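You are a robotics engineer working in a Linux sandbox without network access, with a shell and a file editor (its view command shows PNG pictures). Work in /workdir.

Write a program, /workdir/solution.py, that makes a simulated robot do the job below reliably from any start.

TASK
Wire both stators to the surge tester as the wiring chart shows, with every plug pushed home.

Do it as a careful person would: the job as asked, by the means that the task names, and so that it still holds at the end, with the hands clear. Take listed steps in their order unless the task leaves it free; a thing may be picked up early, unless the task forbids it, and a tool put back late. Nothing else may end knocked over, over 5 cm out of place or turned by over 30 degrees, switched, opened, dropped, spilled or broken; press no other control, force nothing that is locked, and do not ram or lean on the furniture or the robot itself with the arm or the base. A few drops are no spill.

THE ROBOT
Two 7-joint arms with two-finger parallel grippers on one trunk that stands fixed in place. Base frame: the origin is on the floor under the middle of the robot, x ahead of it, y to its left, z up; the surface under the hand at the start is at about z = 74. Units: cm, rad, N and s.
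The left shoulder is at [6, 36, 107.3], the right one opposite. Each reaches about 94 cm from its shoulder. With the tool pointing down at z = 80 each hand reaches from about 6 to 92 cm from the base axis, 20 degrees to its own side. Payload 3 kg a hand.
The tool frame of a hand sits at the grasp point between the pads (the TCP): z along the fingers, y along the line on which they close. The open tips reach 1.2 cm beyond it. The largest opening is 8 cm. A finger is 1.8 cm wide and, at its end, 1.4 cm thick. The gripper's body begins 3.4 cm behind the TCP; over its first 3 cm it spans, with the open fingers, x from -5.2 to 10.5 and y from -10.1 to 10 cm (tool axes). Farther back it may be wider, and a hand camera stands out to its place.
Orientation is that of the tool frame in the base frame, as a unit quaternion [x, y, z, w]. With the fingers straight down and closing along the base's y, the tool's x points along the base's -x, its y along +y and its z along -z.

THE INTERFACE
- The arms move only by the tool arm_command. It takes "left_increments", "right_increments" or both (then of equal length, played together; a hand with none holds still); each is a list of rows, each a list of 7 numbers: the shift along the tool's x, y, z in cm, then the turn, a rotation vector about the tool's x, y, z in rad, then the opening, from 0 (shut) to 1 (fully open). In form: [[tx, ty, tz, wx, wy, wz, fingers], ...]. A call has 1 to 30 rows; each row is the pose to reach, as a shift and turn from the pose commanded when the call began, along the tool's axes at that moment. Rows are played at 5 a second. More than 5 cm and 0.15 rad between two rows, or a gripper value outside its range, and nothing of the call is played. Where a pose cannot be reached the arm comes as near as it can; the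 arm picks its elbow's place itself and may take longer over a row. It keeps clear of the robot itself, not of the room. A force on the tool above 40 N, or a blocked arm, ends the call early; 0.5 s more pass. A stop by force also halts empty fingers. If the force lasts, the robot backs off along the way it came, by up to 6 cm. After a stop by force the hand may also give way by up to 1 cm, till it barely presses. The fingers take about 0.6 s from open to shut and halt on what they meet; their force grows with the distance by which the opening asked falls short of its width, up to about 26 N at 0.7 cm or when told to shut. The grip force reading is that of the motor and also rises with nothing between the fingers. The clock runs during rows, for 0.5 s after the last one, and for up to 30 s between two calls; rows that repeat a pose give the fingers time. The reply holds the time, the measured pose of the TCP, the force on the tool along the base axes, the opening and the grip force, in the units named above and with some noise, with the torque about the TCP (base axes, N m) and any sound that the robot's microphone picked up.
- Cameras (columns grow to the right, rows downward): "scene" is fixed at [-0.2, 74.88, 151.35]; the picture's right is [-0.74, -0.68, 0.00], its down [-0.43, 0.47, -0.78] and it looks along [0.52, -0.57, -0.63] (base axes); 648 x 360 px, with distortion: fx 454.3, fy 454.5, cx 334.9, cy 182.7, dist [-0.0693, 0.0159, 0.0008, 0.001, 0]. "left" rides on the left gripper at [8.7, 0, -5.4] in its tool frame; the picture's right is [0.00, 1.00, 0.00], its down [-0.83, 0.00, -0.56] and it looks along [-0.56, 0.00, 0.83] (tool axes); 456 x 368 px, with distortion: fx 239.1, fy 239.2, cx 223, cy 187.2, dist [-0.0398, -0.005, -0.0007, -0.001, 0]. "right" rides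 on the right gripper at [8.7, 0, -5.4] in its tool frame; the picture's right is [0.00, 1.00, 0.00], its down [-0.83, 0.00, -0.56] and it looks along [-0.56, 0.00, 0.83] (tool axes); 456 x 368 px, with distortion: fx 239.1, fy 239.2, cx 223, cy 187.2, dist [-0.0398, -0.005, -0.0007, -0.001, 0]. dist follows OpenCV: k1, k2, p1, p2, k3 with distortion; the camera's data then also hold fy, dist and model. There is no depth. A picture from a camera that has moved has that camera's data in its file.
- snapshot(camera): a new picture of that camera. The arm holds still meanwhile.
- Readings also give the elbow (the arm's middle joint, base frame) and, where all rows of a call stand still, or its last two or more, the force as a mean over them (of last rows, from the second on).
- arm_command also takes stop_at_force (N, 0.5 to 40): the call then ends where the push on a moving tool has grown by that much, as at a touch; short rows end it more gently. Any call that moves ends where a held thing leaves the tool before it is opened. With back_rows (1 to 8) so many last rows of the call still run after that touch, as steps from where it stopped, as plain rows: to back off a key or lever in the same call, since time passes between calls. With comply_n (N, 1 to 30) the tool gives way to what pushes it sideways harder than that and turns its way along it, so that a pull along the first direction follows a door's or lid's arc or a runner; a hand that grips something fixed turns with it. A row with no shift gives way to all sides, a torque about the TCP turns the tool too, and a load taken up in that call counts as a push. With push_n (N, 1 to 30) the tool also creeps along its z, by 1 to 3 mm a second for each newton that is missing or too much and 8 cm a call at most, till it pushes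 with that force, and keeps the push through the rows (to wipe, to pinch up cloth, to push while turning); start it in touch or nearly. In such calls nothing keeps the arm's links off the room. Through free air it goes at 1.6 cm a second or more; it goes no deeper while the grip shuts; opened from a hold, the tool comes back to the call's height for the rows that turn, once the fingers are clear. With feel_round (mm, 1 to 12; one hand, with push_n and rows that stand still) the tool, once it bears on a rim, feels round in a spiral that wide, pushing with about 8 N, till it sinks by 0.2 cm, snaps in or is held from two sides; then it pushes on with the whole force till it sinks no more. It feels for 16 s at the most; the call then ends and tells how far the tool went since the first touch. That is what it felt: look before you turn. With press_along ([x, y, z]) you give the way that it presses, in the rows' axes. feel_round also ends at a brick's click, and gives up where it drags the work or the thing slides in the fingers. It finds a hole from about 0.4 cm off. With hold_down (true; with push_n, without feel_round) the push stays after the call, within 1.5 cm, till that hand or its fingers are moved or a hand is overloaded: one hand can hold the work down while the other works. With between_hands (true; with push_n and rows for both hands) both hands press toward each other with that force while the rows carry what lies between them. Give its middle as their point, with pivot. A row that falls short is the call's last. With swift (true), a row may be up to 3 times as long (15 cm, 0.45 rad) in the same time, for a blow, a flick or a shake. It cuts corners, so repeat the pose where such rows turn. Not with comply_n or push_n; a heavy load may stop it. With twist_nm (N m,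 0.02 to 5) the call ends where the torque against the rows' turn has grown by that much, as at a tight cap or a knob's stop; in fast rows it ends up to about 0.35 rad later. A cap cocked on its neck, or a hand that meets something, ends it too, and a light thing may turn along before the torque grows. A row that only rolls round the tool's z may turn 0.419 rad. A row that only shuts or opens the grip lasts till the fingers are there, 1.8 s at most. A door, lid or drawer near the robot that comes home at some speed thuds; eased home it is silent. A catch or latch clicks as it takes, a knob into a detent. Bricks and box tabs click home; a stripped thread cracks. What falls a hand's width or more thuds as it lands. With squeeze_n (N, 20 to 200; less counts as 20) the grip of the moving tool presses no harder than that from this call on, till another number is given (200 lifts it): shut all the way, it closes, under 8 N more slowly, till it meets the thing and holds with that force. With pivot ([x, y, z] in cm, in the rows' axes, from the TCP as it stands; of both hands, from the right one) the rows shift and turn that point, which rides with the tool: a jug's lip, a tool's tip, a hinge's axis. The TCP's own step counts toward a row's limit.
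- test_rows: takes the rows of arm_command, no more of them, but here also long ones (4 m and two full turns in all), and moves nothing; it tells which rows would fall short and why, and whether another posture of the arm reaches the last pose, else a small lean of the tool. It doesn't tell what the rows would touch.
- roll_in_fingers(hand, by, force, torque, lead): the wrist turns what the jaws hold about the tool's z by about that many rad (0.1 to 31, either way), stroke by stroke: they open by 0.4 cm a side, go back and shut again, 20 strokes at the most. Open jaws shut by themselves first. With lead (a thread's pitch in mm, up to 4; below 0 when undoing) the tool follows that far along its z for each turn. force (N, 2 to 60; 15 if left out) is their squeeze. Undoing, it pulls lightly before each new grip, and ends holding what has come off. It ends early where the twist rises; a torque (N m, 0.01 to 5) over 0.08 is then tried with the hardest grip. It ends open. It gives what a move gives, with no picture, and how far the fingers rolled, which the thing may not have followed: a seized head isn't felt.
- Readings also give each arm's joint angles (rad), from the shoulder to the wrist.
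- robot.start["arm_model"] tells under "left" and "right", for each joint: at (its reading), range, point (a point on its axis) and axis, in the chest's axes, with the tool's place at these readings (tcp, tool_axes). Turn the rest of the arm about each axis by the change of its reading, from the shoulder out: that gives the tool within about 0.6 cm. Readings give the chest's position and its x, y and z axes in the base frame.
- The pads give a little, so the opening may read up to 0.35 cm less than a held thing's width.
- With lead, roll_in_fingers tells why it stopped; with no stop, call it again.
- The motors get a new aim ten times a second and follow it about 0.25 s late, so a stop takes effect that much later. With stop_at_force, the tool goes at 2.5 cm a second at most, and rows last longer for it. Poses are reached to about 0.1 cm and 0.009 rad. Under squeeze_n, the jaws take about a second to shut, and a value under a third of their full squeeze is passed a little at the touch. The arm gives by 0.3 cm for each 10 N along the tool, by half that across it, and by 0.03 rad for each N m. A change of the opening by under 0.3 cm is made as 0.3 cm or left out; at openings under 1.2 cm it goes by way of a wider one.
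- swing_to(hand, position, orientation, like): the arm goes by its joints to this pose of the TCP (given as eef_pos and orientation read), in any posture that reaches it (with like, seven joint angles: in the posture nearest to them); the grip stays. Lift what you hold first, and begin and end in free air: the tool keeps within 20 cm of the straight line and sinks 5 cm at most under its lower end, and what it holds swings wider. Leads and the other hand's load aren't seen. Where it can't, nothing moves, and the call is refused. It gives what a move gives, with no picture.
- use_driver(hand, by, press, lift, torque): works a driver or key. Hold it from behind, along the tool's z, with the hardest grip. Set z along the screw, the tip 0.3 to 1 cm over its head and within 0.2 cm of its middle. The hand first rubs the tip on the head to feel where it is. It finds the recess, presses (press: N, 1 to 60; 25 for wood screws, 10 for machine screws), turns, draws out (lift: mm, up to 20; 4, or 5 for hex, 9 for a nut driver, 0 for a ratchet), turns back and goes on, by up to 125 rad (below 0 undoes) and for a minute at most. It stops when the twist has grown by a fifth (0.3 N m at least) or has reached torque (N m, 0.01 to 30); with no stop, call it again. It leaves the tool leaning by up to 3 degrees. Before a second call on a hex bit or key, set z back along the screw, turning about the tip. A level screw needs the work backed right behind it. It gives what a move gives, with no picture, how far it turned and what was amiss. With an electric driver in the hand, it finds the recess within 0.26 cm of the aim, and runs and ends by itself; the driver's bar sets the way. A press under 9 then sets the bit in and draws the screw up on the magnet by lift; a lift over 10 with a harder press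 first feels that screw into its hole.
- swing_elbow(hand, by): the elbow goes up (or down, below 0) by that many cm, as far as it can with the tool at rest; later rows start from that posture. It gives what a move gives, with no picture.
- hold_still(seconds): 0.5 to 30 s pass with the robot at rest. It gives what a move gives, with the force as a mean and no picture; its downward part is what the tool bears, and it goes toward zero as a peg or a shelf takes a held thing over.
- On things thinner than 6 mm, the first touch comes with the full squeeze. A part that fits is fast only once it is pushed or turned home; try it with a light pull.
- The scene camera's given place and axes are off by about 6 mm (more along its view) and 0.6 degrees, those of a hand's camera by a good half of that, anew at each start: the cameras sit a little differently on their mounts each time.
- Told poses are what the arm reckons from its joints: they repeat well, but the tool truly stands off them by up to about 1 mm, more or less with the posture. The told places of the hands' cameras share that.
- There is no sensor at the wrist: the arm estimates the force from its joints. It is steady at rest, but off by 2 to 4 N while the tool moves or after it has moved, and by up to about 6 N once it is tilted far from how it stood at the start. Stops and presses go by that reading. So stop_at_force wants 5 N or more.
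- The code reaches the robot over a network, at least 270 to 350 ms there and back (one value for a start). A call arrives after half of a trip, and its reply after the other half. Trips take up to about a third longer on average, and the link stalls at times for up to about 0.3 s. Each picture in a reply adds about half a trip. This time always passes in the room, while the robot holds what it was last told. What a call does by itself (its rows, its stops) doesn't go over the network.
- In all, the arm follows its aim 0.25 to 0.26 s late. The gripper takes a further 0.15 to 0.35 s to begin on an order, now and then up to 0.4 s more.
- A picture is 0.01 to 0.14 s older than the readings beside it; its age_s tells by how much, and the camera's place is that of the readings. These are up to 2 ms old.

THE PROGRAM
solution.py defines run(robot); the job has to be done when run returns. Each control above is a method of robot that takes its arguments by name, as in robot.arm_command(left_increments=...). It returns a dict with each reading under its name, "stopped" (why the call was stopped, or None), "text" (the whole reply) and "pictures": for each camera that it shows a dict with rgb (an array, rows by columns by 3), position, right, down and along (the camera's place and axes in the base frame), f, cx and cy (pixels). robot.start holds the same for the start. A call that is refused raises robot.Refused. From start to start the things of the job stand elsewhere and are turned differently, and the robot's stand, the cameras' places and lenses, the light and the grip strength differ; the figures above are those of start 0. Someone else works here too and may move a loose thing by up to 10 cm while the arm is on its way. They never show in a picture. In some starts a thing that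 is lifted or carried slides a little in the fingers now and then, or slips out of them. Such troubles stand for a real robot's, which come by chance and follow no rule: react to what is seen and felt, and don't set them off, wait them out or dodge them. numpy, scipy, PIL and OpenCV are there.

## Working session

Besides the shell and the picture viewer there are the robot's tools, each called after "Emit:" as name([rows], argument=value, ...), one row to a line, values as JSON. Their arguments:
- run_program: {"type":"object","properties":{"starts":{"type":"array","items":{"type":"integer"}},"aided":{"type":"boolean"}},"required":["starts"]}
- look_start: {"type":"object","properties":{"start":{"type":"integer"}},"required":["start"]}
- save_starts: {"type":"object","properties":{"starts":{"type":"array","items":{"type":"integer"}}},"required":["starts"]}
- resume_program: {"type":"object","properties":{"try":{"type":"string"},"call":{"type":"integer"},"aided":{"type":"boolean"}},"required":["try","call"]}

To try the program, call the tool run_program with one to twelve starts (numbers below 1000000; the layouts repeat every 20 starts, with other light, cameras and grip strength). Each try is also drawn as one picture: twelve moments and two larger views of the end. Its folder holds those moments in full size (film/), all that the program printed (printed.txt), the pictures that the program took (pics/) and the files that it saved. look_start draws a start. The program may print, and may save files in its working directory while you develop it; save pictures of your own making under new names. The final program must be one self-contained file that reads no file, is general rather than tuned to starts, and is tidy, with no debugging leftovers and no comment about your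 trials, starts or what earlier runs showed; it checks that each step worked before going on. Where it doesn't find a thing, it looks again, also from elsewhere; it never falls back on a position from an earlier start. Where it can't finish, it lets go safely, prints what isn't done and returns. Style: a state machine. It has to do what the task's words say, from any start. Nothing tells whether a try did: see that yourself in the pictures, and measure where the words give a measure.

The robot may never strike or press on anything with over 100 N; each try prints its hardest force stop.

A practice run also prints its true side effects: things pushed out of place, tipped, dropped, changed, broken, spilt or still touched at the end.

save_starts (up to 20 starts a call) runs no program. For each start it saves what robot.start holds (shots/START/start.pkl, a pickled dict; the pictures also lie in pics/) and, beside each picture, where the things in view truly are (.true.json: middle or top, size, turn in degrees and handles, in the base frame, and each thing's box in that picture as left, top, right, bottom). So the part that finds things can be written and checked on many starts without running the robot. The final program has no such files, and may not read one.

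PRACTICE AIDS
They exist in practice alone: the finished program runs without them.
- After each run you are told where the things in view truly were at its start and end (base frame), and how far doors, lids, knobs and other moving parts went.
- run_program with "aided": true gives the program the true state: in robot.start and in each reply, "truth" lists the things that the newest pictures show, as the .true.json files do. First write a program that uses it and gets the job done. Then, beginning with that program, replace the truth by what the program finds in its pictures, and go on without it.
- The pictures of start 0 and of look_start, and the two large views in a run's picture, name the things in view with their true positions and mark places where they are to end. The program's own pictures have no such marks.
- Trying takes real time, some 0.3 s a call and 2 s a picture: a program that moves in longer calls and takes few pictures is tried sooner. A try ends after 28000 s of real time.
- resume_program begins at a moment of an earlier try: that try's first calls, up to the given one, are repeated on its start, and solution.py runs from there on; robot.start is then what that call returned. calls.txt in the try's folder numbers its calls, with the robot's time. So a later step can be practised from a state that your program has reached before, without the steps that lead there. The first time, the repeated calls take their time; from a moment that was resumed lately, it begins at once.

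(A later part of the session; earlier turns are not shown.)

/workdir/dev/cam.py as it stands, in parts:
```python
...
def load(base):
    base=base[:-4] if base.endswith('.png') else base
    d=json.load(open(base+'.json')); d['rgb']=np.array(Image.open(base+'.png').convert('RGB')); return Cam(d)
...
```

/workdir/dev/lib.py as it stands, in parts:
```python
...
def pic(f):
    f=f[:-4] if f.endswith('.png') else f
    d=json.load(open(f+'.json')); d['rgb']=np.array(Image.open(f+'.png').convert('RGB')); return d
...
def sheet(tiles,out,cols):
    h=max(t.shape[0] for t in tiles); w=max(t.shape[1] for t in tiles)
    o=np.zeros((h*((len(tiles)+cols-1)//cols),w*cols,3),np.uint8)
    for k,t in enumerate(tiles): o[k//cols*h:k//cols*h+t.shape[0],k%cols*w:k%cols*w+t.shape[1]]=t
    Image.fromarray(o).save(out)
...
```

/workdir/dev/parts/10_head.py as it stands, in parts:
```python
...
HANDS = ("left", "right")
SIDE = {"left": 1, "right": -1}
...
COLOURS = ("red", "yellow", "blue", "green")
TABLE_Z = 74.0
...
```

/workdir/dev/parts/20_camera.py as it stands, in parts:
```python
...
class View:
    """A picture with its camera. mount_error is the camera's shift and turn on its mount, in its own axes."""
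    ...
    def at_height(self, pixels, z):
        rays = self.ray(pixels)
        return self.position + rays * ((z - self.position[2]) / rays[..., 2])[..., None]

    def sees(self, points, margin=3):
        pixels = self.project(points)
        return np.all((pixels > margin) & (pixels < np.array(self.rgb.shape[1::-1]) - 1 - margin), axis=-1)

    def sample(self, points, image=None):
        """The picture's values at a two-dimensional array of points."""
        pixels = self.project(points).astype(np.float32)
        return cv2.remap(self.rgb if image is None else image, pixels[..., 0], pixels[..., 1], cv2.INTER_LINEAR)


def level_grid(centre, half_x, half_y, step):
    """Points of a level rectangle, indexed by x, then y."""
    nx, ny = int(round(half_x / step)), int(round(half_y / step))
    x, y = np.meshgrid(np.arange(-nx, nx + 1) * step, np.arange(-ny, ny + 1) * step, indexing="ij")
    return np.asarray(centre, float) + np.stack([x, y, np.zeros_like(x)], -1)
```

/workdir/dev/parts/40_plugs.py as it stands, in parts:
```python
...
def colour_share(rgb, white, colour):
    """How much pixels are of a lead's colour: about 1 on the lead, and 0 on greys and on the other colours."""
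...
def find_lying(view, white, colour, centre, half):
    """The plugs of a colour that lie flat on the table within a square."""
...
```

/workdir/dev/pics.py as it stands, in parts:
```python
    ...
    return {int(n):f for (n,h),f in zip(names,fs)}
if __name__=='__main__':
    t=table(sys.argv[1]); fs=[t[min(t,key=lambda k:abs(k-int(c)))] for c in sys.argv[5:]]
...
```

Emit:
run_program(starts=[12,13,14,15,16,17,18,19])

```text
start 12: the program ran to its end; ended at 13 s after 10 calls; force stops 0; side effects: none; picture: runs/018_start12/film.png
truly, at the start (base frame, cm): red test lead middle [40.7, 36.7, 74.3]; red plug middle [41.2, 25.1, 74.6], turned 104.0 degrees; red plug middle [45.1, 25.9, 74.6], turned 106.0 degrees; red test lead middle [64.3, -35.5, 74.3]; red plug middle [58.9, -25.2, 74.6], turned 110.0 degrees; red plug middle [62.7, -24.0, 74.6], turned 111.0 degrees; yellow test lead middle [53.0, -33.7, 74.3]; yellow plug middle [50.9, -22.3, 74.6], turned 96.0 degrees; yellow plug middle [54.9, -22.3, 74.6], turned 86.0 degrees; yellow test lead middle [72.7, 32.8, 74.3]; yellow plug middle [69.6, 21.6, 74.6], turned 89.0 degrees; yellow plug middle [73.5, 21.2, 74.6], turned 81.0 degrees; blue test lead middle [70.9, -35.6, 74.3]; blue plug middle [68.6, -24.3, 74.6], turned 84.0 degrees; blue plug middle [72.6, -24.2, 74.6], turned 96.0 degrees; blue test lead middle [58.7, 32.4, 74.4]
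truly, at the end (base frame, cm): red test lead middle [40.7, 36.7, 74.3]; red plug middle [41.2, 25.1, 74.6], turned 104.0 degrees; red plug middle [45.1, 25.9, 74.6], turned 106.0 degrees; red test lead middle [64.3, -35.5, 74.3]; red plug middle [58.9, -25.2, 74.6], turned 110.0 degrees; red plug middle [62.7, -24.0, 74.6], turned 111.0 degrees; yellow test lead middle [53.0, -33.7, 74.3]; yellow plug middle [50.9, -22.3, 74.6], turned 96.0 degrees; yellow plug middle [54.9, -22.3, 74.6], turned 86.0 degrees; yellow test lead middle [72.7, 32.8, 74.3]; yellow plug middle [69.6, 21.6, 74.6], turned 89.0 degrees; yellow plug middle [73.5, 21.2, 74.6], turned 81.0 degrees; blue test lead middle [70.9, -35.6, 74.3]; blue plug middle [68.6, -24.3, 74.6], turned 84.0 degrees; blue plug middle [72.6, -24.2, 74.6], turned 96.0 degrees; blue test lead middle [58.7, 32.4, 74.4]

start 13: the program ran to its end; ended at 12 s after 10 calls; force stops 0; side effects: none; picture: runs/018_start13/film.png
truly, at the start (base frame, cm): red test lead middle [33.6, 28.1, 74.3]; red plug middle [38.4, 17.5, 74.6], turned 135.0 degrees; red plug middle [41.7, 19.8, 74.6], turned 138.0 degrees; red test lead middle [58.8, -43.8, 74.3]; red plug middle [54.1, -33.2, 74.6], turned 106.0 degrees; red plug middle [58.0, -32.3, 74.6], turned 107.0 degrees; yellow test lead middle [48.3, -41.7, 74.3]; yellow plug middle [46.0, -30.3, 74.6], turned 97.0 degrees; yellow plug middle [50.0, -30.2, 74.6], turned 87.0 degrees; yellow test lead middle [65.2, 30.9, 74.3]; yellow plug middle [61.6, 19.9, 74.6], turned 87.0 degrees; yellow plug middle [65.5, 19.3, 74.6], turned 79.0 degrees; blue test lead middle [66.7, -41.9, 74.3]; blue plug middle [64.7, -30.5, 74.6], turned 83.0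 degrees; blue plug middle [68.7, -30.5, 74.6], turned 95.0 degrees; blue test lead middle [50.8, 32.9, 74.4]
truly, at the end (base frame, cm): red test lead middle [33.6, 28.1, 74.3]; red plug middle [38.4, 17.5, 74.6], turned 135.0 degrees; red plug middle [41.7, 19.8, 74.6], turned 138.0 degrees; red test lead middle [58.8, -43.8, 74.3]; red plug middle [54.1, -33.2, 74.6], turned 106.0 degrees; red plug middle [58.0, -32.3, 74.6], turned 107.0 degrees; yellow test lead middle [48.3, -41.7, 74.3]; yellow plug middle [46.0, -30.3, 74.6], turned 97.0 degrees; yellow plug middle [50.0, -30.2, 74.6], turned 87.0 degrees; yellow test lead middle [65.2, 30.9, 74.3]; yellow plug middle [61.6, 19.9, 74.6], turned 87.0 degrees; yellow plug middle [65.5, 19.3, 74.6], turned 79.0 degrees; blue test lead middle [66.7, -41.9, 74.3]; blue plug middle [64.7, -30.5, 74.6], turned 83.0 degrees; blue plug middle [68.7, -30.5, 74.6], turned 95.0 degrees; blue test lead middle [50.8, 32.9, 74.4]

start 14: the program ran to its end; ended at 13 s after 10 calls; force stops 0; side effects: none; picture: runs/018_start14/film.png
truly, at the start (base frame, cm): red test lead middle [47.1, 35.0, 74.3]; red plug middle [45.0, 23.6, 74.6], turned 91.0 degrees; red plug middle [49.0, 23.6, 74.6], turned 93.0 degrees; red test lead middle [61.2, -36.0, 74.4]; red plug middle [64.5, -25.2, 74.6], turned -19.0 degrees; red plug middle [68.3, -26.6, 74.6], turned -16.0 degrees; yellow test lead middle [57.9, -38.5, 74.3]; yellow plug middle [54.7, -28.0, 74.6], turned 65.0 degrees; yellow plug middle [59.1, -26.3, 74.6], turned -87.0 degrees; yellow test lead middle [71.1, 35.4, 74.3]; yellow plug middle [72.2, 23.9, 74.6], turned 110.0 degrees; yellow plug middle [76.0, 24.9, 74.6], turned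 102.0 degrees; blue test lead middle [79.8, -35.1, 74.3]; blue plug middle [74.9, -24.5, 74.6], turned 98.0 degrees; blue plug middle [78.8, -23.5, 74.6], turned 110.0 degrees; blue test lead middle [58.1, 34.1, 74.3]
truly, at the end (base frame, cm): red test lead middle [47.1, 35.0, 74.3]; red plug middle [45.0, 23.6, 74.6], turned 91.0 degrees; red plug middle [49.0, 23.6, 74.6], turned 93.0 degrees; red test lead middle [61.2, -36.0, 74.4]; red plug middle [64.5, -25.2, 74.6], turned -19.0 degrees; red plug middle [68.3, -26.6, 74.6], turned -16.0 degrees; yellow test lead middle [57.9, -38.5, 74.3]; yellow plug middle [54.7, -28.0, 74.6], turned 65.0 degrees; yellow plug middle [59.1, -26.3, 74.6], turned -87.0 degrees; yellow test lead middle [71.1, 35.4, 74.3]; yellow plug middle [72.2, 23.9, 74.6], turned 110.0 degrees; yellow plug middle [76.0, 24.9, 74.6], turned 102.0 degrees; blue test lead middle [79.8, -35.1, 74.3]; blue plug middle [74.9, -24.5, 74.6], turned 98.0 degrees; blue plug middle [78.8, -23.5, 74.6], turned 110.0 degrees; blue test lead middle [58.1, 34.1, 74.3]

start 15: the program ran to its end; ended at 13 s after 10 calls; force stops 0; side effects: none; picture: runs/018_start15/film.png
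truly, at the start (base frame, cm): red test lead middle [47.2, 28.6, 74.3]; red plug middle [46.7, 17.0, 74.6], turned 99.0 degrees; red plug middle [50.7, 17.5, 74.6], turned 101.0 degrees; red test lead middle [66.8, -49.1, 74.3]; red plug middle [63.4, -38.0, 74.6], turned 99.0 degrees; red plug middle [67.4, -37.5, 74.6], turned 100.0 degrees; yellow test lead middle [54.6, -45.4, 74.4]; yellow plug middle [55.3, -34.3, 74.6], turned -7.0 degrees; yellow plug middle [59.4, -34.4, 74.6], turned 2.0 degrees; yellow test lead middle [73.8, 27.0, 74.3]; yellow plug middle [72.4, 15.4, 74.6], turned 98.0 degrees; yellow plug middle [76.4, 15.6, 74.6], turned 90.0 degrees; blue test lead middle [74.4, -48.1, 74.3]; blue plug middle [70.9, -37.0, 74.6], turned 91.0 degrees; blue plug middle [74.9, -36.5, 74.6], turned 103.0 degrees; blue test lead middle [59.9, 24.3, 74.4]
truly, at the end (base frame, cm): red test lead middle [47.2, 28.6, 74.3]; red plug middle [46.7, 17.0, 74.6], turned 99.0 degrees; red plug middle [50.7, 17.5, 74.6], turned 101.0 degrees; red test lead middle [66.8, -49.1, 74.3]; red plug middle [63.4, -38.0, 74.6], turned 99.0 degrees; red plug middle [67.4, -37.5, 74.6], turned 100.0 degrees; yellow test lead middle [54.6, -45.4, 74.4]; yellow plug middle [55.3, -34.3, 74.6], turned -7.0 degrees; yellow plug middle [59.4, -34.4, 74.6], turned 2.0 degrees; yellow test lead middle [73.8, 27.0, 74.3]; yellow plug middle [72.4, 15.4, 74.6], turned 98.0 degrees; yellow plug middle [76.4, 15.6, 74.6], turned 90.0 degrees; blue test lead middle [74.4, -48.1, 74.3]; blue plug middle [70.9, -37.0, 74.6], turned 91.0 degrees; blue plug middle [74.9, -36.5, 74.6], turned 103.0 degrees; blue test lead middle [59.9, 24.3, 74.4]

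start 16: the program ran to its end; ended at 13 s after 10 calls; force stops 0; side effects: none; picture: runs/018_start16/film.png
truly, at the start (base frame, cm): red test lead middle [42.7, 29.6, 74.3]; red plug middle [41.8, 18.0, 74.6], turned 97.0 degrees; red plug middle [45.8, 18.3, 74.6], turned 99.0 degrees; red test lead middle [62.3, -45.4, 74.3]; red plug middle [59.5, -34.2, 74.6], turned 97.0 degrees; red plug middle [63.5, -33.9, 74.6], turned 97.0 degrees; yellow test lead middle [53.9, -44.2, 74.3]; yellow plug middle [52.1, -32.7, 74.6], turned 95.0 degrees; yellow plug middle [56.1, -32.8, 74.6], turned 85.0 degrees; yellow test lead middle [68.0, 24.8, 74.3]; yellow plug middle [66.8, 13.3, 74.6], turned 99.0 degrees; yellow plug middle [70.8, 13.5, 74.6], turned 91.0 degrees; blue test lead middle [75.3, -43.0, 74.3]; blue plug middle [75.1, -31.4, 74.6], turned 74.0 degrees; blue plug middle [79.1, -32.1, 74.6], turned 86.0 degrees; blue test lead middle [52.7, 30.8, 74.3]
truly, at the end (base frame, cm): red test lead middle [42.7, 29.6, 74.3]; red plug middle [41.8, 18.0, 74.6], turned 97.0 degrees; red plug middle [45.8, 18.3, 74.6], turned 99.0 degrees; red test lead middle [62.3, -45.4, 74.3]; red plug middle [59.5, -34.2, 74.6], turned 97.0 degrees; red plug middle [63.5, -33.9, 74.6], turned 97.0 degrees; yellow test lead middle [53.9, -44.2, 74.3]; yellow plug middle [52.1, -32.7, 74.6], turned 95.0 degrees; yellow plug middle [56.1, -32.8, 74.6], turned 85.0 degrees; yellow test lead middle [68.0, 24.8, 74.3]; yellow plug middle [66.8, 13.3, 74.6], turned 99.0 degrees; yellow plug middle [70.8, 13.5, 74.6], turned 91.0 degrees; blue test lead middle [75.3, -43.0, 74.3]; blue plug middle [75.1, -31.4, 74.6], turned 74.0 degrees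; blue plug middle [79.1, -32.1, 74.6], turned 86.0 degrees; blue test lead middle [52.7, 30.8, 74.3]

start 17: the program ran to its end; ended at 13 s after 10 calls; force stops 0; side effects: none; picture: runs/018_start17/film.png
truly, at the start (base frame, cm): red test lead middle [47.7, 27.8, 75.3]; red plug middle [46.1, 16.2, 74.6], turned 175.0 degrees; red plug middle [51.2, 17.1, 74.6], turned -161.0 degrees; red test lead middle [67.1, -44.3, 74.3]; red plug middle [64.0, -33.1, 74.6], turned 98.0 degrees; red plug middle [68.0, -32.7, 74.6], turned 98.0 degrees; yellow test lead middle [59.9, -46.0, 74.3]; yellow plug middle [55.5, -35.2, 74.6], turned 108.0 degrees; yellow plug middle [59.5, -34.4, 74.6], turned 98.0 degrees; yellow test lead middle [77.3, 28.9, 74.3]; yellow plug middle [72.8, 18.2, 74.6], turned 82.0 degrees; yellow plug middle [76.6, 17.3, 74.6], turned 74.0 degrees; blue test lead middle [74.6, -47.5, 74.3]; blue plug middle [76.1, -36.0, 74.6], turned 66.0 degrees; blue plug middle [79.9, -37.2, 74.6], turned 78.0 degrees; blue test lead middle [56.2, 24.5, 74.3]
truly, at the end (base frame, cm): red test lead middle [47.7, 27.8, 75.3]; red plug middle [46.1, 16.2, 74.6], turned 175.0 degrees; red plug middle [51.2, 17.1, 74.6], turned -161.0 degrees; red test lead middle [67.1, -44.3, 74.3]; red plug middle [64.0, -33.1, 74.6], turned 98.0 degrees; red plug middle [68.0, -32.7, 74.6], turned 98.0 degrees; yellow test lead middle [59.9, -46.0, 74.3]; yellow plug middle [55.5, -35.2, 74.6], turned 108.0 degrees; yellow plug middle [59.5, -34.4, 74.6], turned 98.0 degrees; yellow test lead middle [77.3, 28.9, 74.3]; yellow plug middle [72.8, 18.2, 74.6], turned 82.0 degrees; yellow plug middle [76.6, 17.3, 74.6], turned 74.0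 degrees; blue test lead middle [74.6, -47.5, 74.3]; blue plug middle [76.1, -36.0, 74.6], turned 66.0 degrees; blue plug middle [79.9, -37.2, 74.6], turned 78.0 degrees; blue test lead middle [56.2, 24.5, 74.3]

start 18: the program ran to its end; ended at 13 s after 10 calls; force stops 0; side effects: none; picture: runs/018_start18/film.png
truly, at the start (base frame, cm): red test lead middle [36.5, 28.1, 74.3]; red plug middle [35.3, 16.6, 74.6], turned 95.0 degrees; red plug middle [39.2, 16.8, 74.6], turned 98.0 degrees; red test lead middle [55.4, -40.5, 74.3]; red plug middle [53.3, -29.3, 74.6], turned 94.0 degrees; red plug middle [57.0, -29.0, 74.6], turned 94.0 degrees; yellow test lead middle [49.5, -41.4, 74.3]; yellow plug middle [45.3, -30.5, 74.6], turned 114.0 degrees; yellow plug middle [49.6, -29.9, 74.6], turned 90.0 degrees; yellow test lead middle [63.4, 28.4, 74.3]; yellow plug middle [61.3, 17.0, 74.6], turned 95.0 degrees; yellow plug middle [65.3, 17.0, 74.6], turned 87.0 degrees; blue test lead middle [68.5, -41.7, 74.3]; blue plug middle [67.0, -30.2, 74.6], turned 81.0 degrees; blue plug middle [71.0, -30.3, 74.6], turned 93.0 degrees; blue test lead middle [45.9, 31.3, 74.3]
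truly, at the end (base frame, cm): red test lead middle [36.5, 28.1, 74.3]; red plug middle [35.3, 16.6, 74.6], turned 95.0 degrees; red plug middle [39.2, 16.8, 74.6], turned 98.0 degrees; red test lead middle [55.4, -40.5, 74.3]; red plug middle [53.3, -29.3, 74.6], turned 94.0 degrees; red plug middle [57.0, -29.0, 74.6], turned 94.0 degrees; yellow test lead middle [49.5, -41.4, 74.3]; yellow plug middle [45.3, -30.5, 74.6], turned 114.0 degrees; yellow plug middle [49.6, -29.9, 74.6], turned 90.0 degrees; yellow test lead middle [63.4, 28.4, 74.3]; yellow plug middle [61.3, 17.0, 74.6], turned 95.0 degrees; yellow plug middle [65.3, 17.0, 74.6], turned 87.0 degrees; blue test lead middle [68.5, -41.7, 74.3]; blue plug middle [67.0, -30.2, 74.6], turned 81.0 degrees; blue plug middle [71.0, -30.3, 74.6], turned 93.0 degrees; blue test lead middle [45.9, 31.3, 74.3]

start 19: the program ran to its end; ended at 12 s after 10 calls; force stops 0; side effects: none; picture: runs/018_start19/film.png
truly, at the start (base frame, cm): red test lead middle [38.6, 28.4, 74.3]; red plug middle [39.3, 16.8, 74.6], turned 105.0 degrees; red plug middle [43.2, 17.8, 74.6], turned 107.0 degrees; red test lead middle [59.9, -40.4, 74.3]; red plug middle [57.9, -29.0, 74.6], turned 92.0 degrees; red plug middle [61.9, -29.0, 74.6], turned 93.0 degrees; yellow test lead middle [53.1, -40.1, 74.3]; yellow plug middle [51.0, -28.6, 74.6], turned 96.0 degrees; yellow plug middle [55.0, -28.6, 74.6], turned 86.0 degrees; yellow test lead middle [67.6, 25.6, 74.3]; yellow plug middle [67.3, 14.0, 74.6], turned 103.0 degrees; yellow plug middle [71.2, 14.6, 74.6], turned 95.0 degrees; blue test lead middle [67.4, -46.3, 74.3]; blue plug middle [65.3, -34.9, 74.6], turned 84.0 degrees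; blue plug middle [69.3, -34.9, 74.6], turned 95.0 degrees; blue test lead middle [55.7, 31.4, 74.3]
truly, at the end (base frame, cm): red test lead middle [38.6, 28.4, 74.3]; red plug middle [39.3, 16.8, 74.6], turned 105.0 degrees; red plug middle [43.2, 17.8, 74.6], turned 107.0 degrees; red test lead middle [59.9, -40.4, 74.3]; red plug middle [57.9, -29.0, 74.6], turned 92.0 degrees; red plug middle [61.9, -29.0, 74.6], turned 93.0 degrees; yellow test lead middle [53.1, -40.1, 74.3]; yellow plug middle [51.0, -28.6, 74.6], turned 96.0 degrees; yellow plug middle [55.0, -28.6, 74.6], turned 86.0 degrees; yellow test lead middle [67.6, 25.6, 74.3]; yellow plug middle [67.3, 14.0, 74.6], turned 103.0 degrees; yellow plug middle [71.2, 14.6, 74.6], turned 95.0 degrees; blue test lead middle [67.4, -46.3, 74.3]; blue plug middle [65.3, -34.9, 74.6], turned 84.0 degrees; blue plug middle [69.3, -34.9, 74.6], turned 95.0 degrees; blue test lead middle [55.7, 31.4, 74.3]
```

```bash
cd /workdir/dev; ls ../runs/017_start0/pics | head -20; cat > over.py <<'E'
from lib import *
import pickle
ROWS=pickle.load(open('/workdir/dev/rows20.pkl','rb'))
def views(k,hand):
    d=glob.glob('/workdir/runs/01[78]_start%d'%k)[0]
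    fs=sorted(glob.glob(d+'/pics/*_%s.png'%hand))[-3:]
    return [View(pic(f),hand) for f in fs]
def topmap(k,hand,v,step=0.12):
    c=np.r_[ROWS[k][0][:2],74.3]+(-4,35*SIDE[hand],0)
    g=level_grid(c,26,17,step); return np.clip(v.sample(g)[::-1,::-1]*1.15,0,255).astype(np.uint8)
if __name__=='__main__':
  for part in (0,1):
    tiles=[]
    for k in range(10*part,10*part+10):
        for h in HANDS:
            t=topmap(k,h,views(k,h)[0],0.14).copy(); cv2.putText(t,'%d %s'%(k,h),(3,14),0,0.5,(255,255,255),1); tiles.append(t)
    sheet(tiles,'/workdir/dev/o%d.png'%part,7)
E
python3 over.py
```

```text
000_left.json
000_left.png
000_right.json
000_right.png
000_scene.json
000_scene.png
004_left.json
004_left.png
005_right.json
005_right.png
007_left.json
007_left.png
008_right.json
008_right.png
011_left.json
011_left.png
012_right.json
012_right.png
```

View /workdir/dev/o0.png

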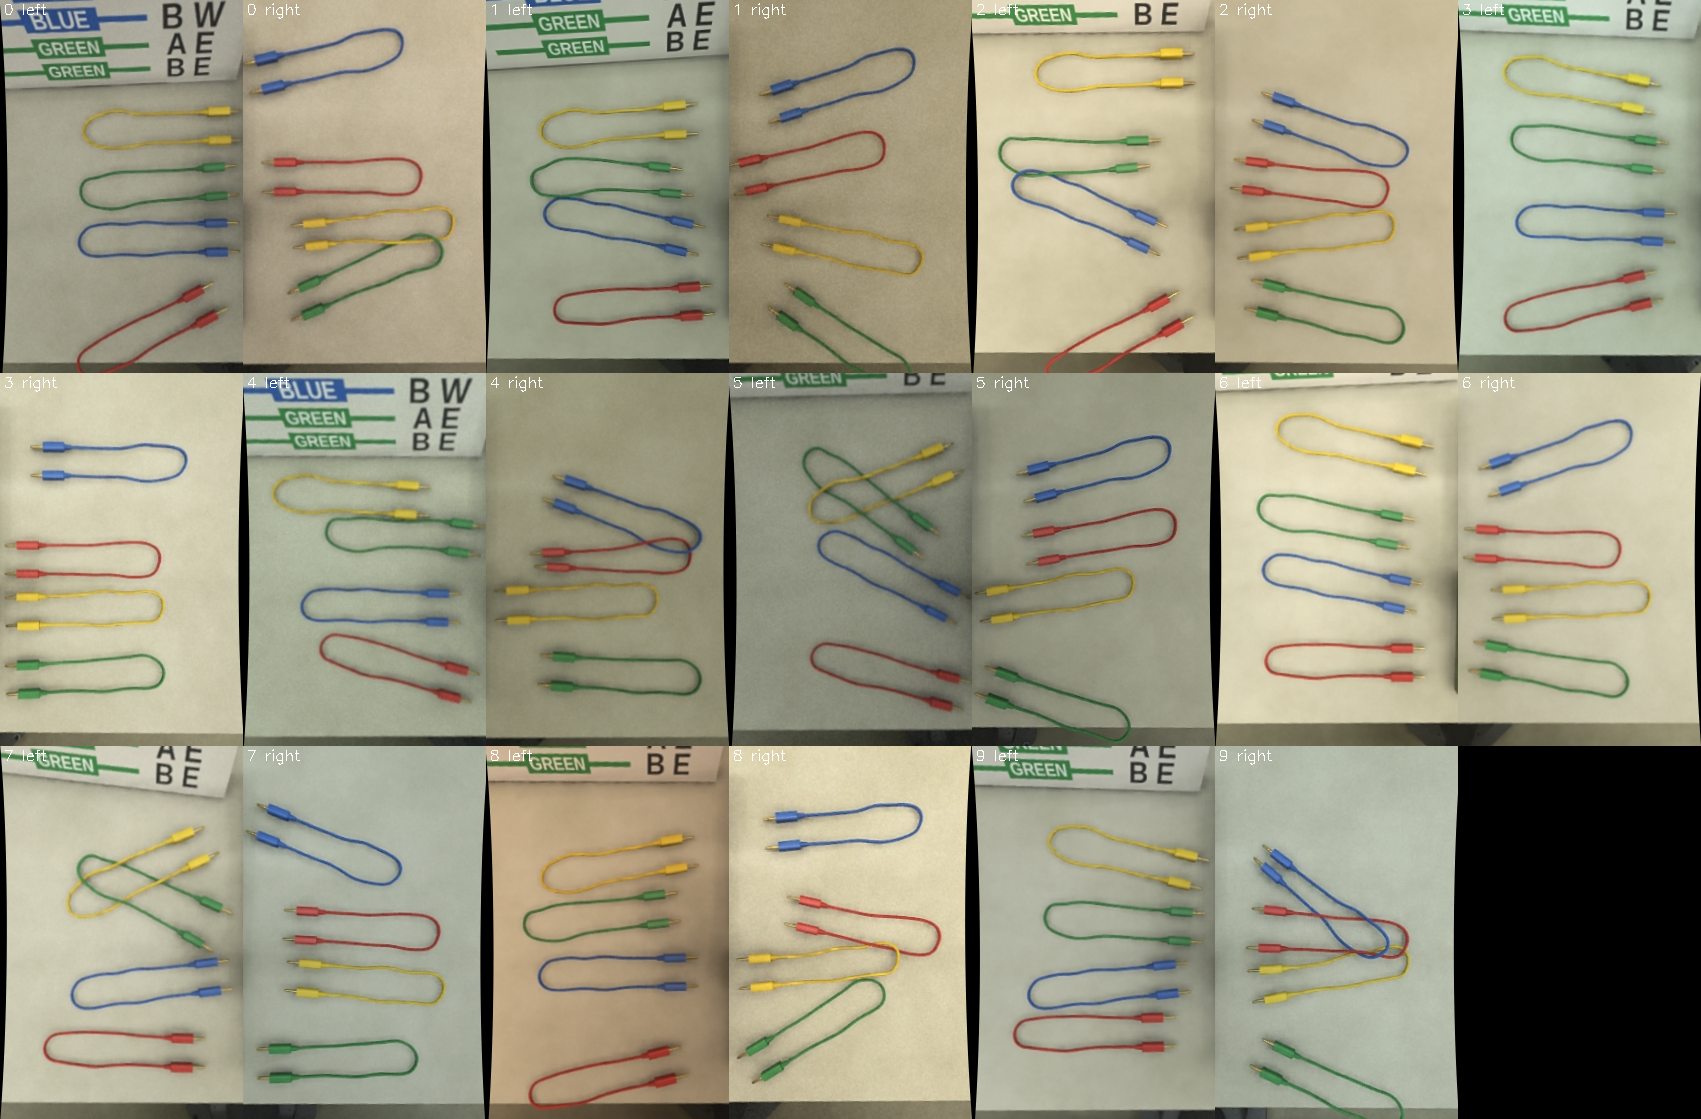

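View /workdir/dev/o1.png

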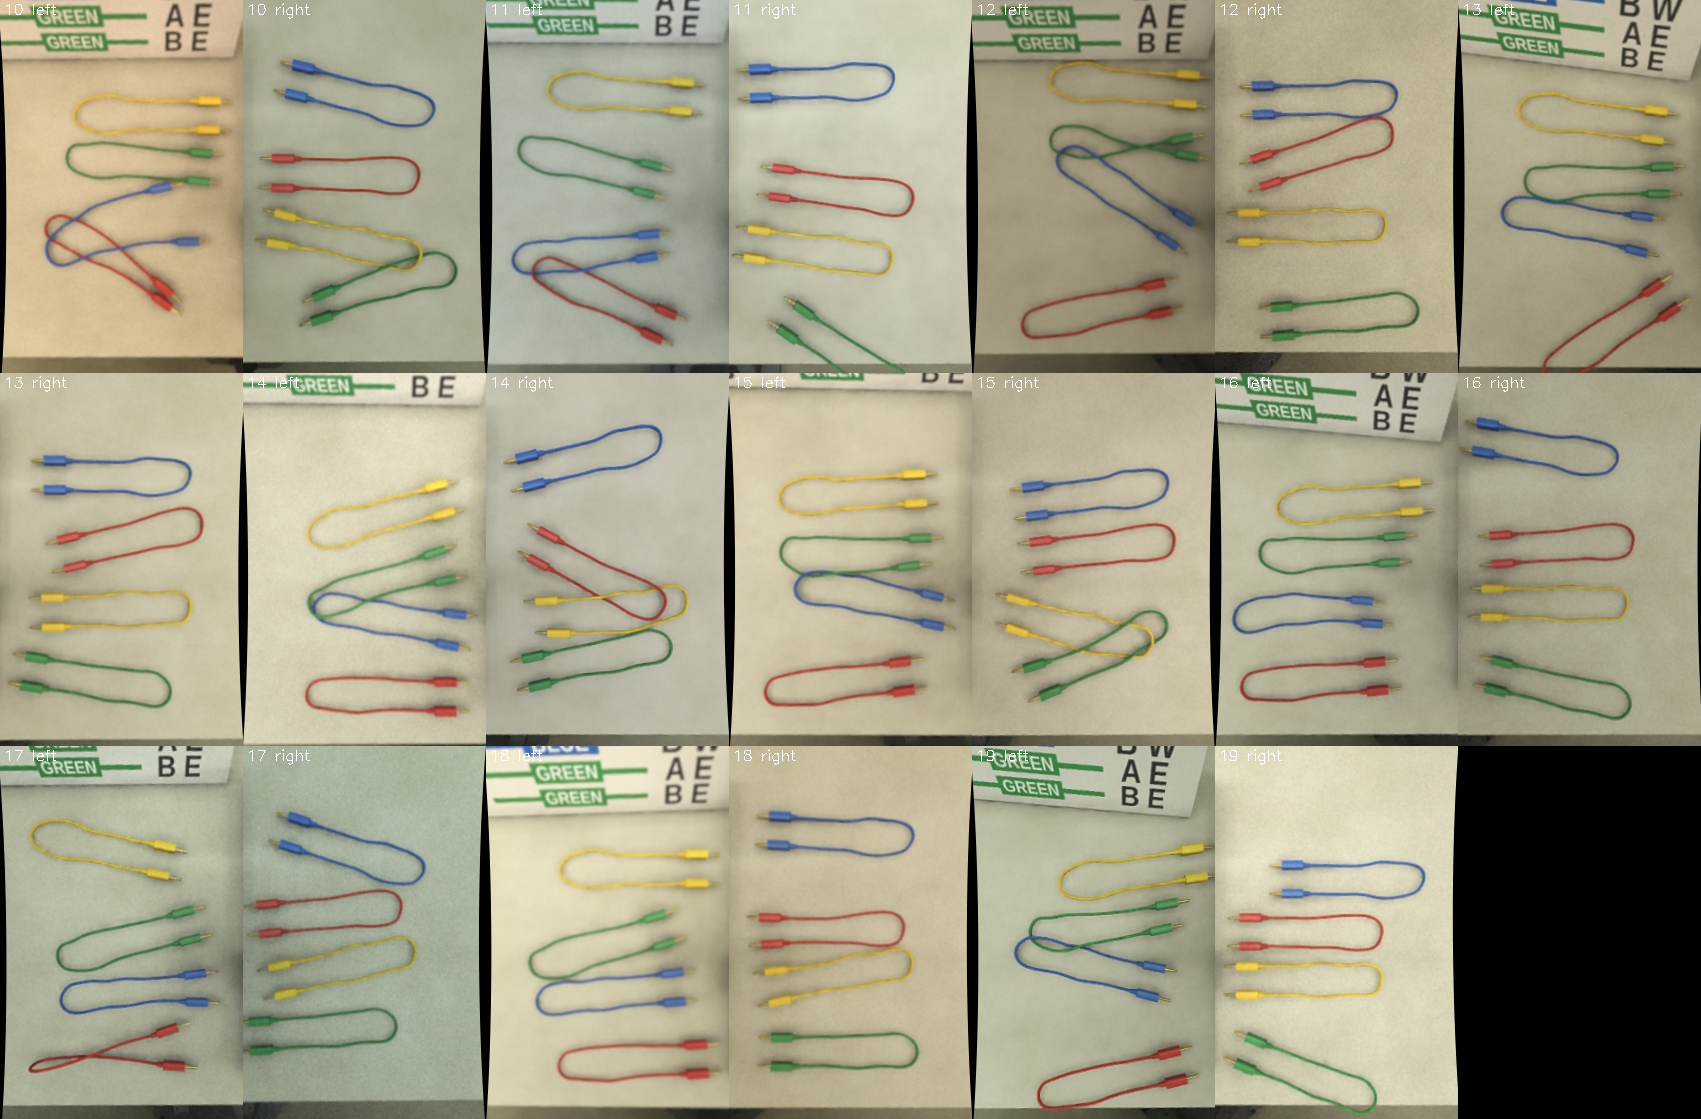

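```bash
cd /workdir/dev; cat > o2.py <<'E'
from over import *
cases=[(0,'right',290+135,240,0),(2,'left',1040,175,0),(4,'right',670,550,0),(5,'left',845,490,0),(7,'left',110,880,0),(8,'right',885,950,0),(9,'right',1370,935,0),
(10,'left',70,240,1),(10,'right',410,260,1),(11,'left',555,268,1),(12,'left',1080,150,1),(14,'left',335,605,1),(14,'right',645,605,1),(15,'left',825,575,1),(15,'right',1130,635,1),(19,'left',1050,945,1),(17,'left',70,1060,1),(1,'left',575,198,0)]
tiles=[]
for k,h,px,py,_ in cases:
    i,j=py%373,px%243
    c=np.r_[ROWS[k][0][:2],74.3]+(-4,35*SIDE[h],0)+np.array([(186-i)*0.14,(121-j)*0.14,0])
    vs=views(k,h); ok=[v for v in vs if v.sees(level_grid(c,4,4,4)).all()] or vs[:1]
    v=min(ok,key=lambda v:np.linalg.norm(v.position-c))
    t=np.clip(v.sample(level_grid(c,7,7,0.05))[::-1,::-1]*1.2,0,255).astype(np.uint8).copy(); cv2.putText(t,'%d %s'%(k,h),(3,14),0,0.5,(0,0,0),1); tiles.append(t)
sheet(tiles,'o2.png',6)
E
python3 o2.py
```

```text
(no output)
```

View /workdir/dev/o2.png

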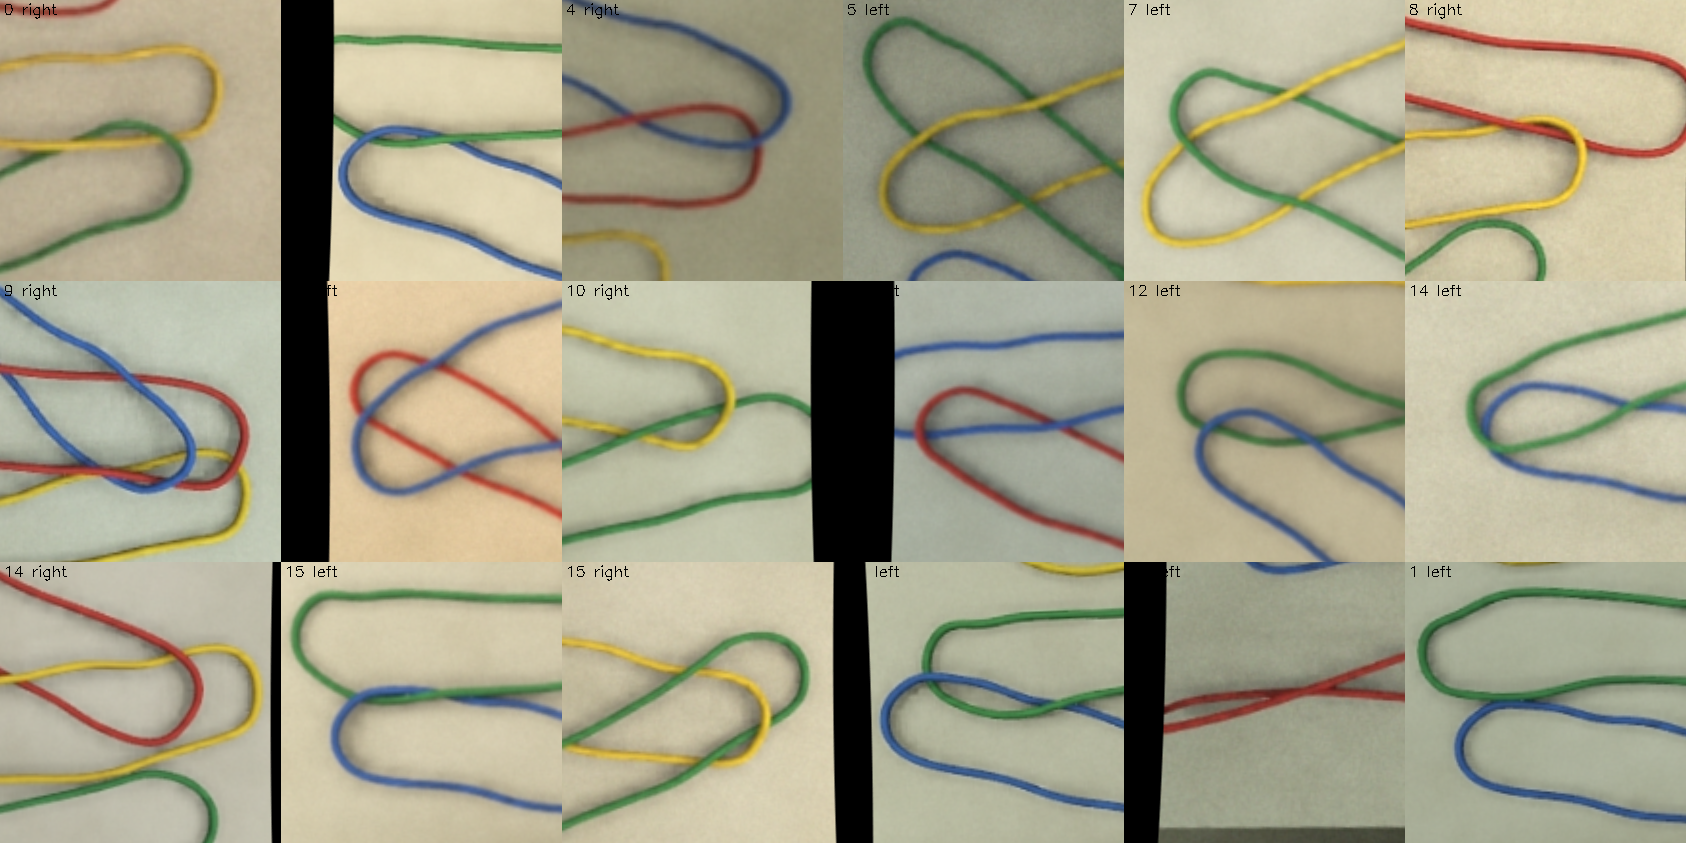

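```bash
cd /workdir/dev; cat > t_free.py <<'E'
from over import *
def free_length(view, white, colour, plug):
    step = 0.1
    grid = level_grid([*plug.middle[:2], TABLE_Z + 0.3], 24, 24, step)
    share = view.sample(grid, colour_share(view.rgb, white, colour))
    out=[]
    for level in (0.12,0.2,0.28,0.36):
        labels, _ = ndimage.label(share > level, np.ones((3, 3)))
        own = labels == labels[len(grid) // 2, len(grid) // 2]
        out.append(round(max(cv2.arcLength(c, True) for c in cv2.findContours(own.astype(np.uint8), cv2.RETR_LIST, cv2.CHAIN_APPROX_NONE)[0]) * step / 2))
    return out
def white_of(k,h,v):
    g=v.rgb[100:300].reshape(-1,3); t=np.median(g,0); return t*np.array([0.97,1.0,1.09])
if __name__=='__main__':
  for k in range(20):
    for h in HANDS:
        v=views(k,h)[0]; w=white_of(k,h,v); s=''
        for c in COLOURS:
            ps=[p for p in find_lying(v,w,c,v.at_height(v.centre,74),32) if abs(p.middle[1]-ROWS[k][0][1])>17 and p.middle[0]<ROWS[k][0][0]+14]
            s+=' %s'%c[0]+''.join(str(free_length(v,w,c,p)).replace(' ','') for p in sorted(ps,key=lambda p:p.middle[0]))
        print(k,h[0],s)
E
python3 t_free.py; grep -h "rows " ../runs/016*/log.txt | sed -E 's/.*(\[[^]]*\])$/\1/'
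```

```text
0 l  r[49,49,48,48][49,48,48,48] y[51,49,49,47][51,50,49,47][51,50,49,47] b[47,47,46,46][47,47,46,46] g[47,47,46,46][47,47,47,47]
0 r  r[48,47,47,47][48,47,47,47] y[22,21,21,19][31,30,29,28] b[48,48,48,48][48,48,48,48] g[32,32,31,31][17,17,16,16]
1 l  r[47,47,47,46][47,47,47,46] y[50,50,50,48][50,50,50,48] b[47,48,47,47][48,47,47,47] g[47,46,46,46][47,46,46,46]
1 r  r[49,48,48,48][49,48,48,48] y[56,51,51,49][56,51,51,50] b[48,48,48,48][48,48,48,47] g[48,48,48,48][49,48,48,48]
2 l  r[48,47,47,47][48,47,47,47] y[51,50,50,49] b[30,30,30,29][18,18,18,18] g[18,18,17,17][28,28,28,28]
2 r  r[47,47,47,47][47,47,47,46] y[52,50,50,48][51,50,50,48] b[48,48,48,47][48,48,48,47] g[48,48,48,48][48,48,48,48]
3 l  r[48,48,47,47][48,48,47,47] y[50,50,49,47][50,50,49,47] b[46,46,46,46][46,46,46,46] g[47,46,46,46][47,46,46,46]
3 r  r[47,46,45,45][47,46,45,45] y[36,49,49,47][37,49,49,47] b[46,46,46,46][46,46,46,45] g[47,47,47,47][47,47,47,47]
4 l  r[49,48,48,48][49,49,48,48] y[53,49,49,46][53,49,49,46] b[46,46,46,46][47,46,46,46] g[47,47,46,46][47,47,46,46]
4 r  r[24,24,23,23][24,23,23,23] y[53,51,50,48][53,51,50,48] b[16,15,15,15][32,32,32,32] g[48,48,47,47][49,48,48,47]
5 l  r[49,49,48,48][49,49,48,48] y[12,12,12,10][35,34,34,32] b[48,48,48,48][48,48,48,48] g[17,17,17,17][13,13,13,13]
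5 r  r[47,46,46,46][47,47,46,46] y[51,50,50,48][50,50,50,48] b[47,47,47,47][47,47,47,47] g[48,48,48,48][48,48,48,48]
6 l  r[47,47,46,47][47,47,47,46] y[51,50,50,48][51,50,50,47] b[47,47,47,47][47,47,47,47] g[47,47,46,46][47,47,46,46]
6 r  r[47,47,46,46][47,46,46,46] y[52,49,49,47][53,49,49,47] b[48,47,47,47][47,47,47,47] g[48,48,47,47][48,48,48,47]
7 l  r[47,47,47,47][47,47,47,47] y[17,17,16,15][21,21,20,19] b[47,47,47,47][47,47,47,47] g[30,30,30,30][11,11,10,10]
7 r  r[47,46,46,46][47,46,46,46] y[52,50,50,49][52,50,49,48] b[48,48,48,48][48,48,48,48] g[47,47,47,47][47,47,47,47]
8 l  r[48,48,48,47][48,48,48,47] y[50,50,50,47][50,50,49,47] b[46,46,46,46][46,46,46,46] g[47,46,46,46][47,46,46,46]
8 r  r[16,16,16,16][31,31,31,30] y[31,30,30,29][21,20,21,19] b[47,47,46,46][47,47,46,46] g[49,49,49,49][49,49,49,49]
9 l  r[48,47,47,47][48,47,47,47] y[52,51,50,48][52,51,51,48] b[48,48,47,47][48,47,47,47] g[48,47,47,47][47,47,47,47]
9 r  r[19,18,18,18][16,16,15,15] y[28,27,27,26][19,17,17,16] b[11,11,11,11][28,28,28,28] g[49,49,49,49][49,49,49,49]
10 l  r y[51,49,48,46][51,49,48,46] b[12,12,12,12][21,21,16,16] g[47,46,46,46][47,46,46,46]
10 r  r[48,47,47,47][48,47,47,47] y[21,20,20,19][32,32,31,30] b[49,48,48,48][49,49,48,48] g[31,31,31,31][18,18,18,18]
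11 l  r[32,32,32,32][17,16,16,16] y[50,49,48,46][50,49,48,46] b[19,19,19,19][27,27,27,27] g[47,46,46,46][47,46,46,46]
11 r  r[47,47,46,46][47,47,46,46] y[51,50,50,48][51,50,50,48] b[46,46,46,46][46,46,46,46] g[47,47,47,46][47,47,47,46]
12 l  r[49,48,48,48][49,49,48,48] y[51,50,50,48][51,50,50,48] b[49,48,48,48][49,48,48,48] g[37,37,37,37][37,37,37,37]
12 r  r[48,48,47,47][48,48,47,47] y[52,49,49,48][53,50,49,47] b[46,46,46,17][46,46,46,28] g[48,47,47,47][48,48,47,47]
13 l  r[49,49,48,48][49,49,48,48] y[51,50,49,48][51,50,50,47] b[48,48,48,48][48,48,48,48] g[48,18,18,17][47,27,27,27]
13 r  r[48,48,48,47][48,48,48,47] y[52,50,50,47][52,50,50,47] b[47,47,46,46][47,46,46,46] g[49,48,48,48][49,48,48,48]
14 l  r[49,48,48,47][49,48,48,47] y[52,51,49,48][52,51,50,48] b[22,22,22,22][15,15,15,15] g[49,49,48,48][49,49,48,48]
14 r  r[13,13,13,12][35,35,35,35] y[30,30,30,28][21,20,20,19] b[48,48,48,47][48,48,48,48] g[49,48,48,48][48,48,48,48]
15 l  r[48,48,47,47][48,48,47,47] y[51,50,49,47][50,50,49,47] b[31,31,30,30][17,17,16,16] g[18,17,17,17][29,28,28,28]
15 r  r[47,47,46,46][47,47,47,46] y[14,14,13,12][21,20,20,19] b[47,47,46,46][47,47,46,46] g[19,19,19,19][29,29,29,29]
16 l  r[47,47,46,46][47,47,46,46] y[50,49,48,47][50,49,49,46] b[46,46,46,46][46,46,46,46] g[46,46,45,45][46,46,46,45]
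16 r  r[47,46,46,46][47,46,46,46] y[51,49,49,47][51,49,49,47] b[47,47,47,47] g[49,48,48,47][48,48,48,47]
17 l  r[38,38,37,37][38,37,37,96][38,37,37,37] y[52,50,49,47][52,50,49,47] b[47,46,46,46][47,46,46,46] g[47,47,47,47][47,47,47,47]
17 r  r[48,47,46,46][48,47,46,46] y[55,51,49,48][55,50,49,48] b[48,48,48,47][48,48,47,47] g[49,48,48,47][49,48,47,47]
18 l  r[48,48,47,47][48,48,47,47] y[51,50,49,47][51,50,49,47] b[47,47,30,7][47,47,16,5] g[48,47,47,47][48,48,47,47]
18 r  r[47,46,46,46][47,46,46,46] y[59,51,50,48][58,50,50,48] b[46,46,46,46][46,46,46,46] g[47,47,47,46][47,47,47,46]
19 l  r[49,49,48,48][49,49,48,48] y[52,50,50,48][51,50,50,49] b[34,34,34,34][14,14,13,13] g[23,23,22,22][24,24,24,24]
19 r  r[47,46,45,45][47,46,45,45] y[132,49,49,47][128,49,49,47] b[45,45,45,45][45,45,45,45] g[48,48,48,48][48,48,48,48]
[153.82 155.89 146.03]
[162.95 156.26 142.33]
[169.31 180.65 169.07]
[141.95 143.77 127.56]
[140.36 146.83 138.65]
[140.43 145.88 136.14]
[177.8  182.5  173.84]
[184.62 195.3  188.45]
```

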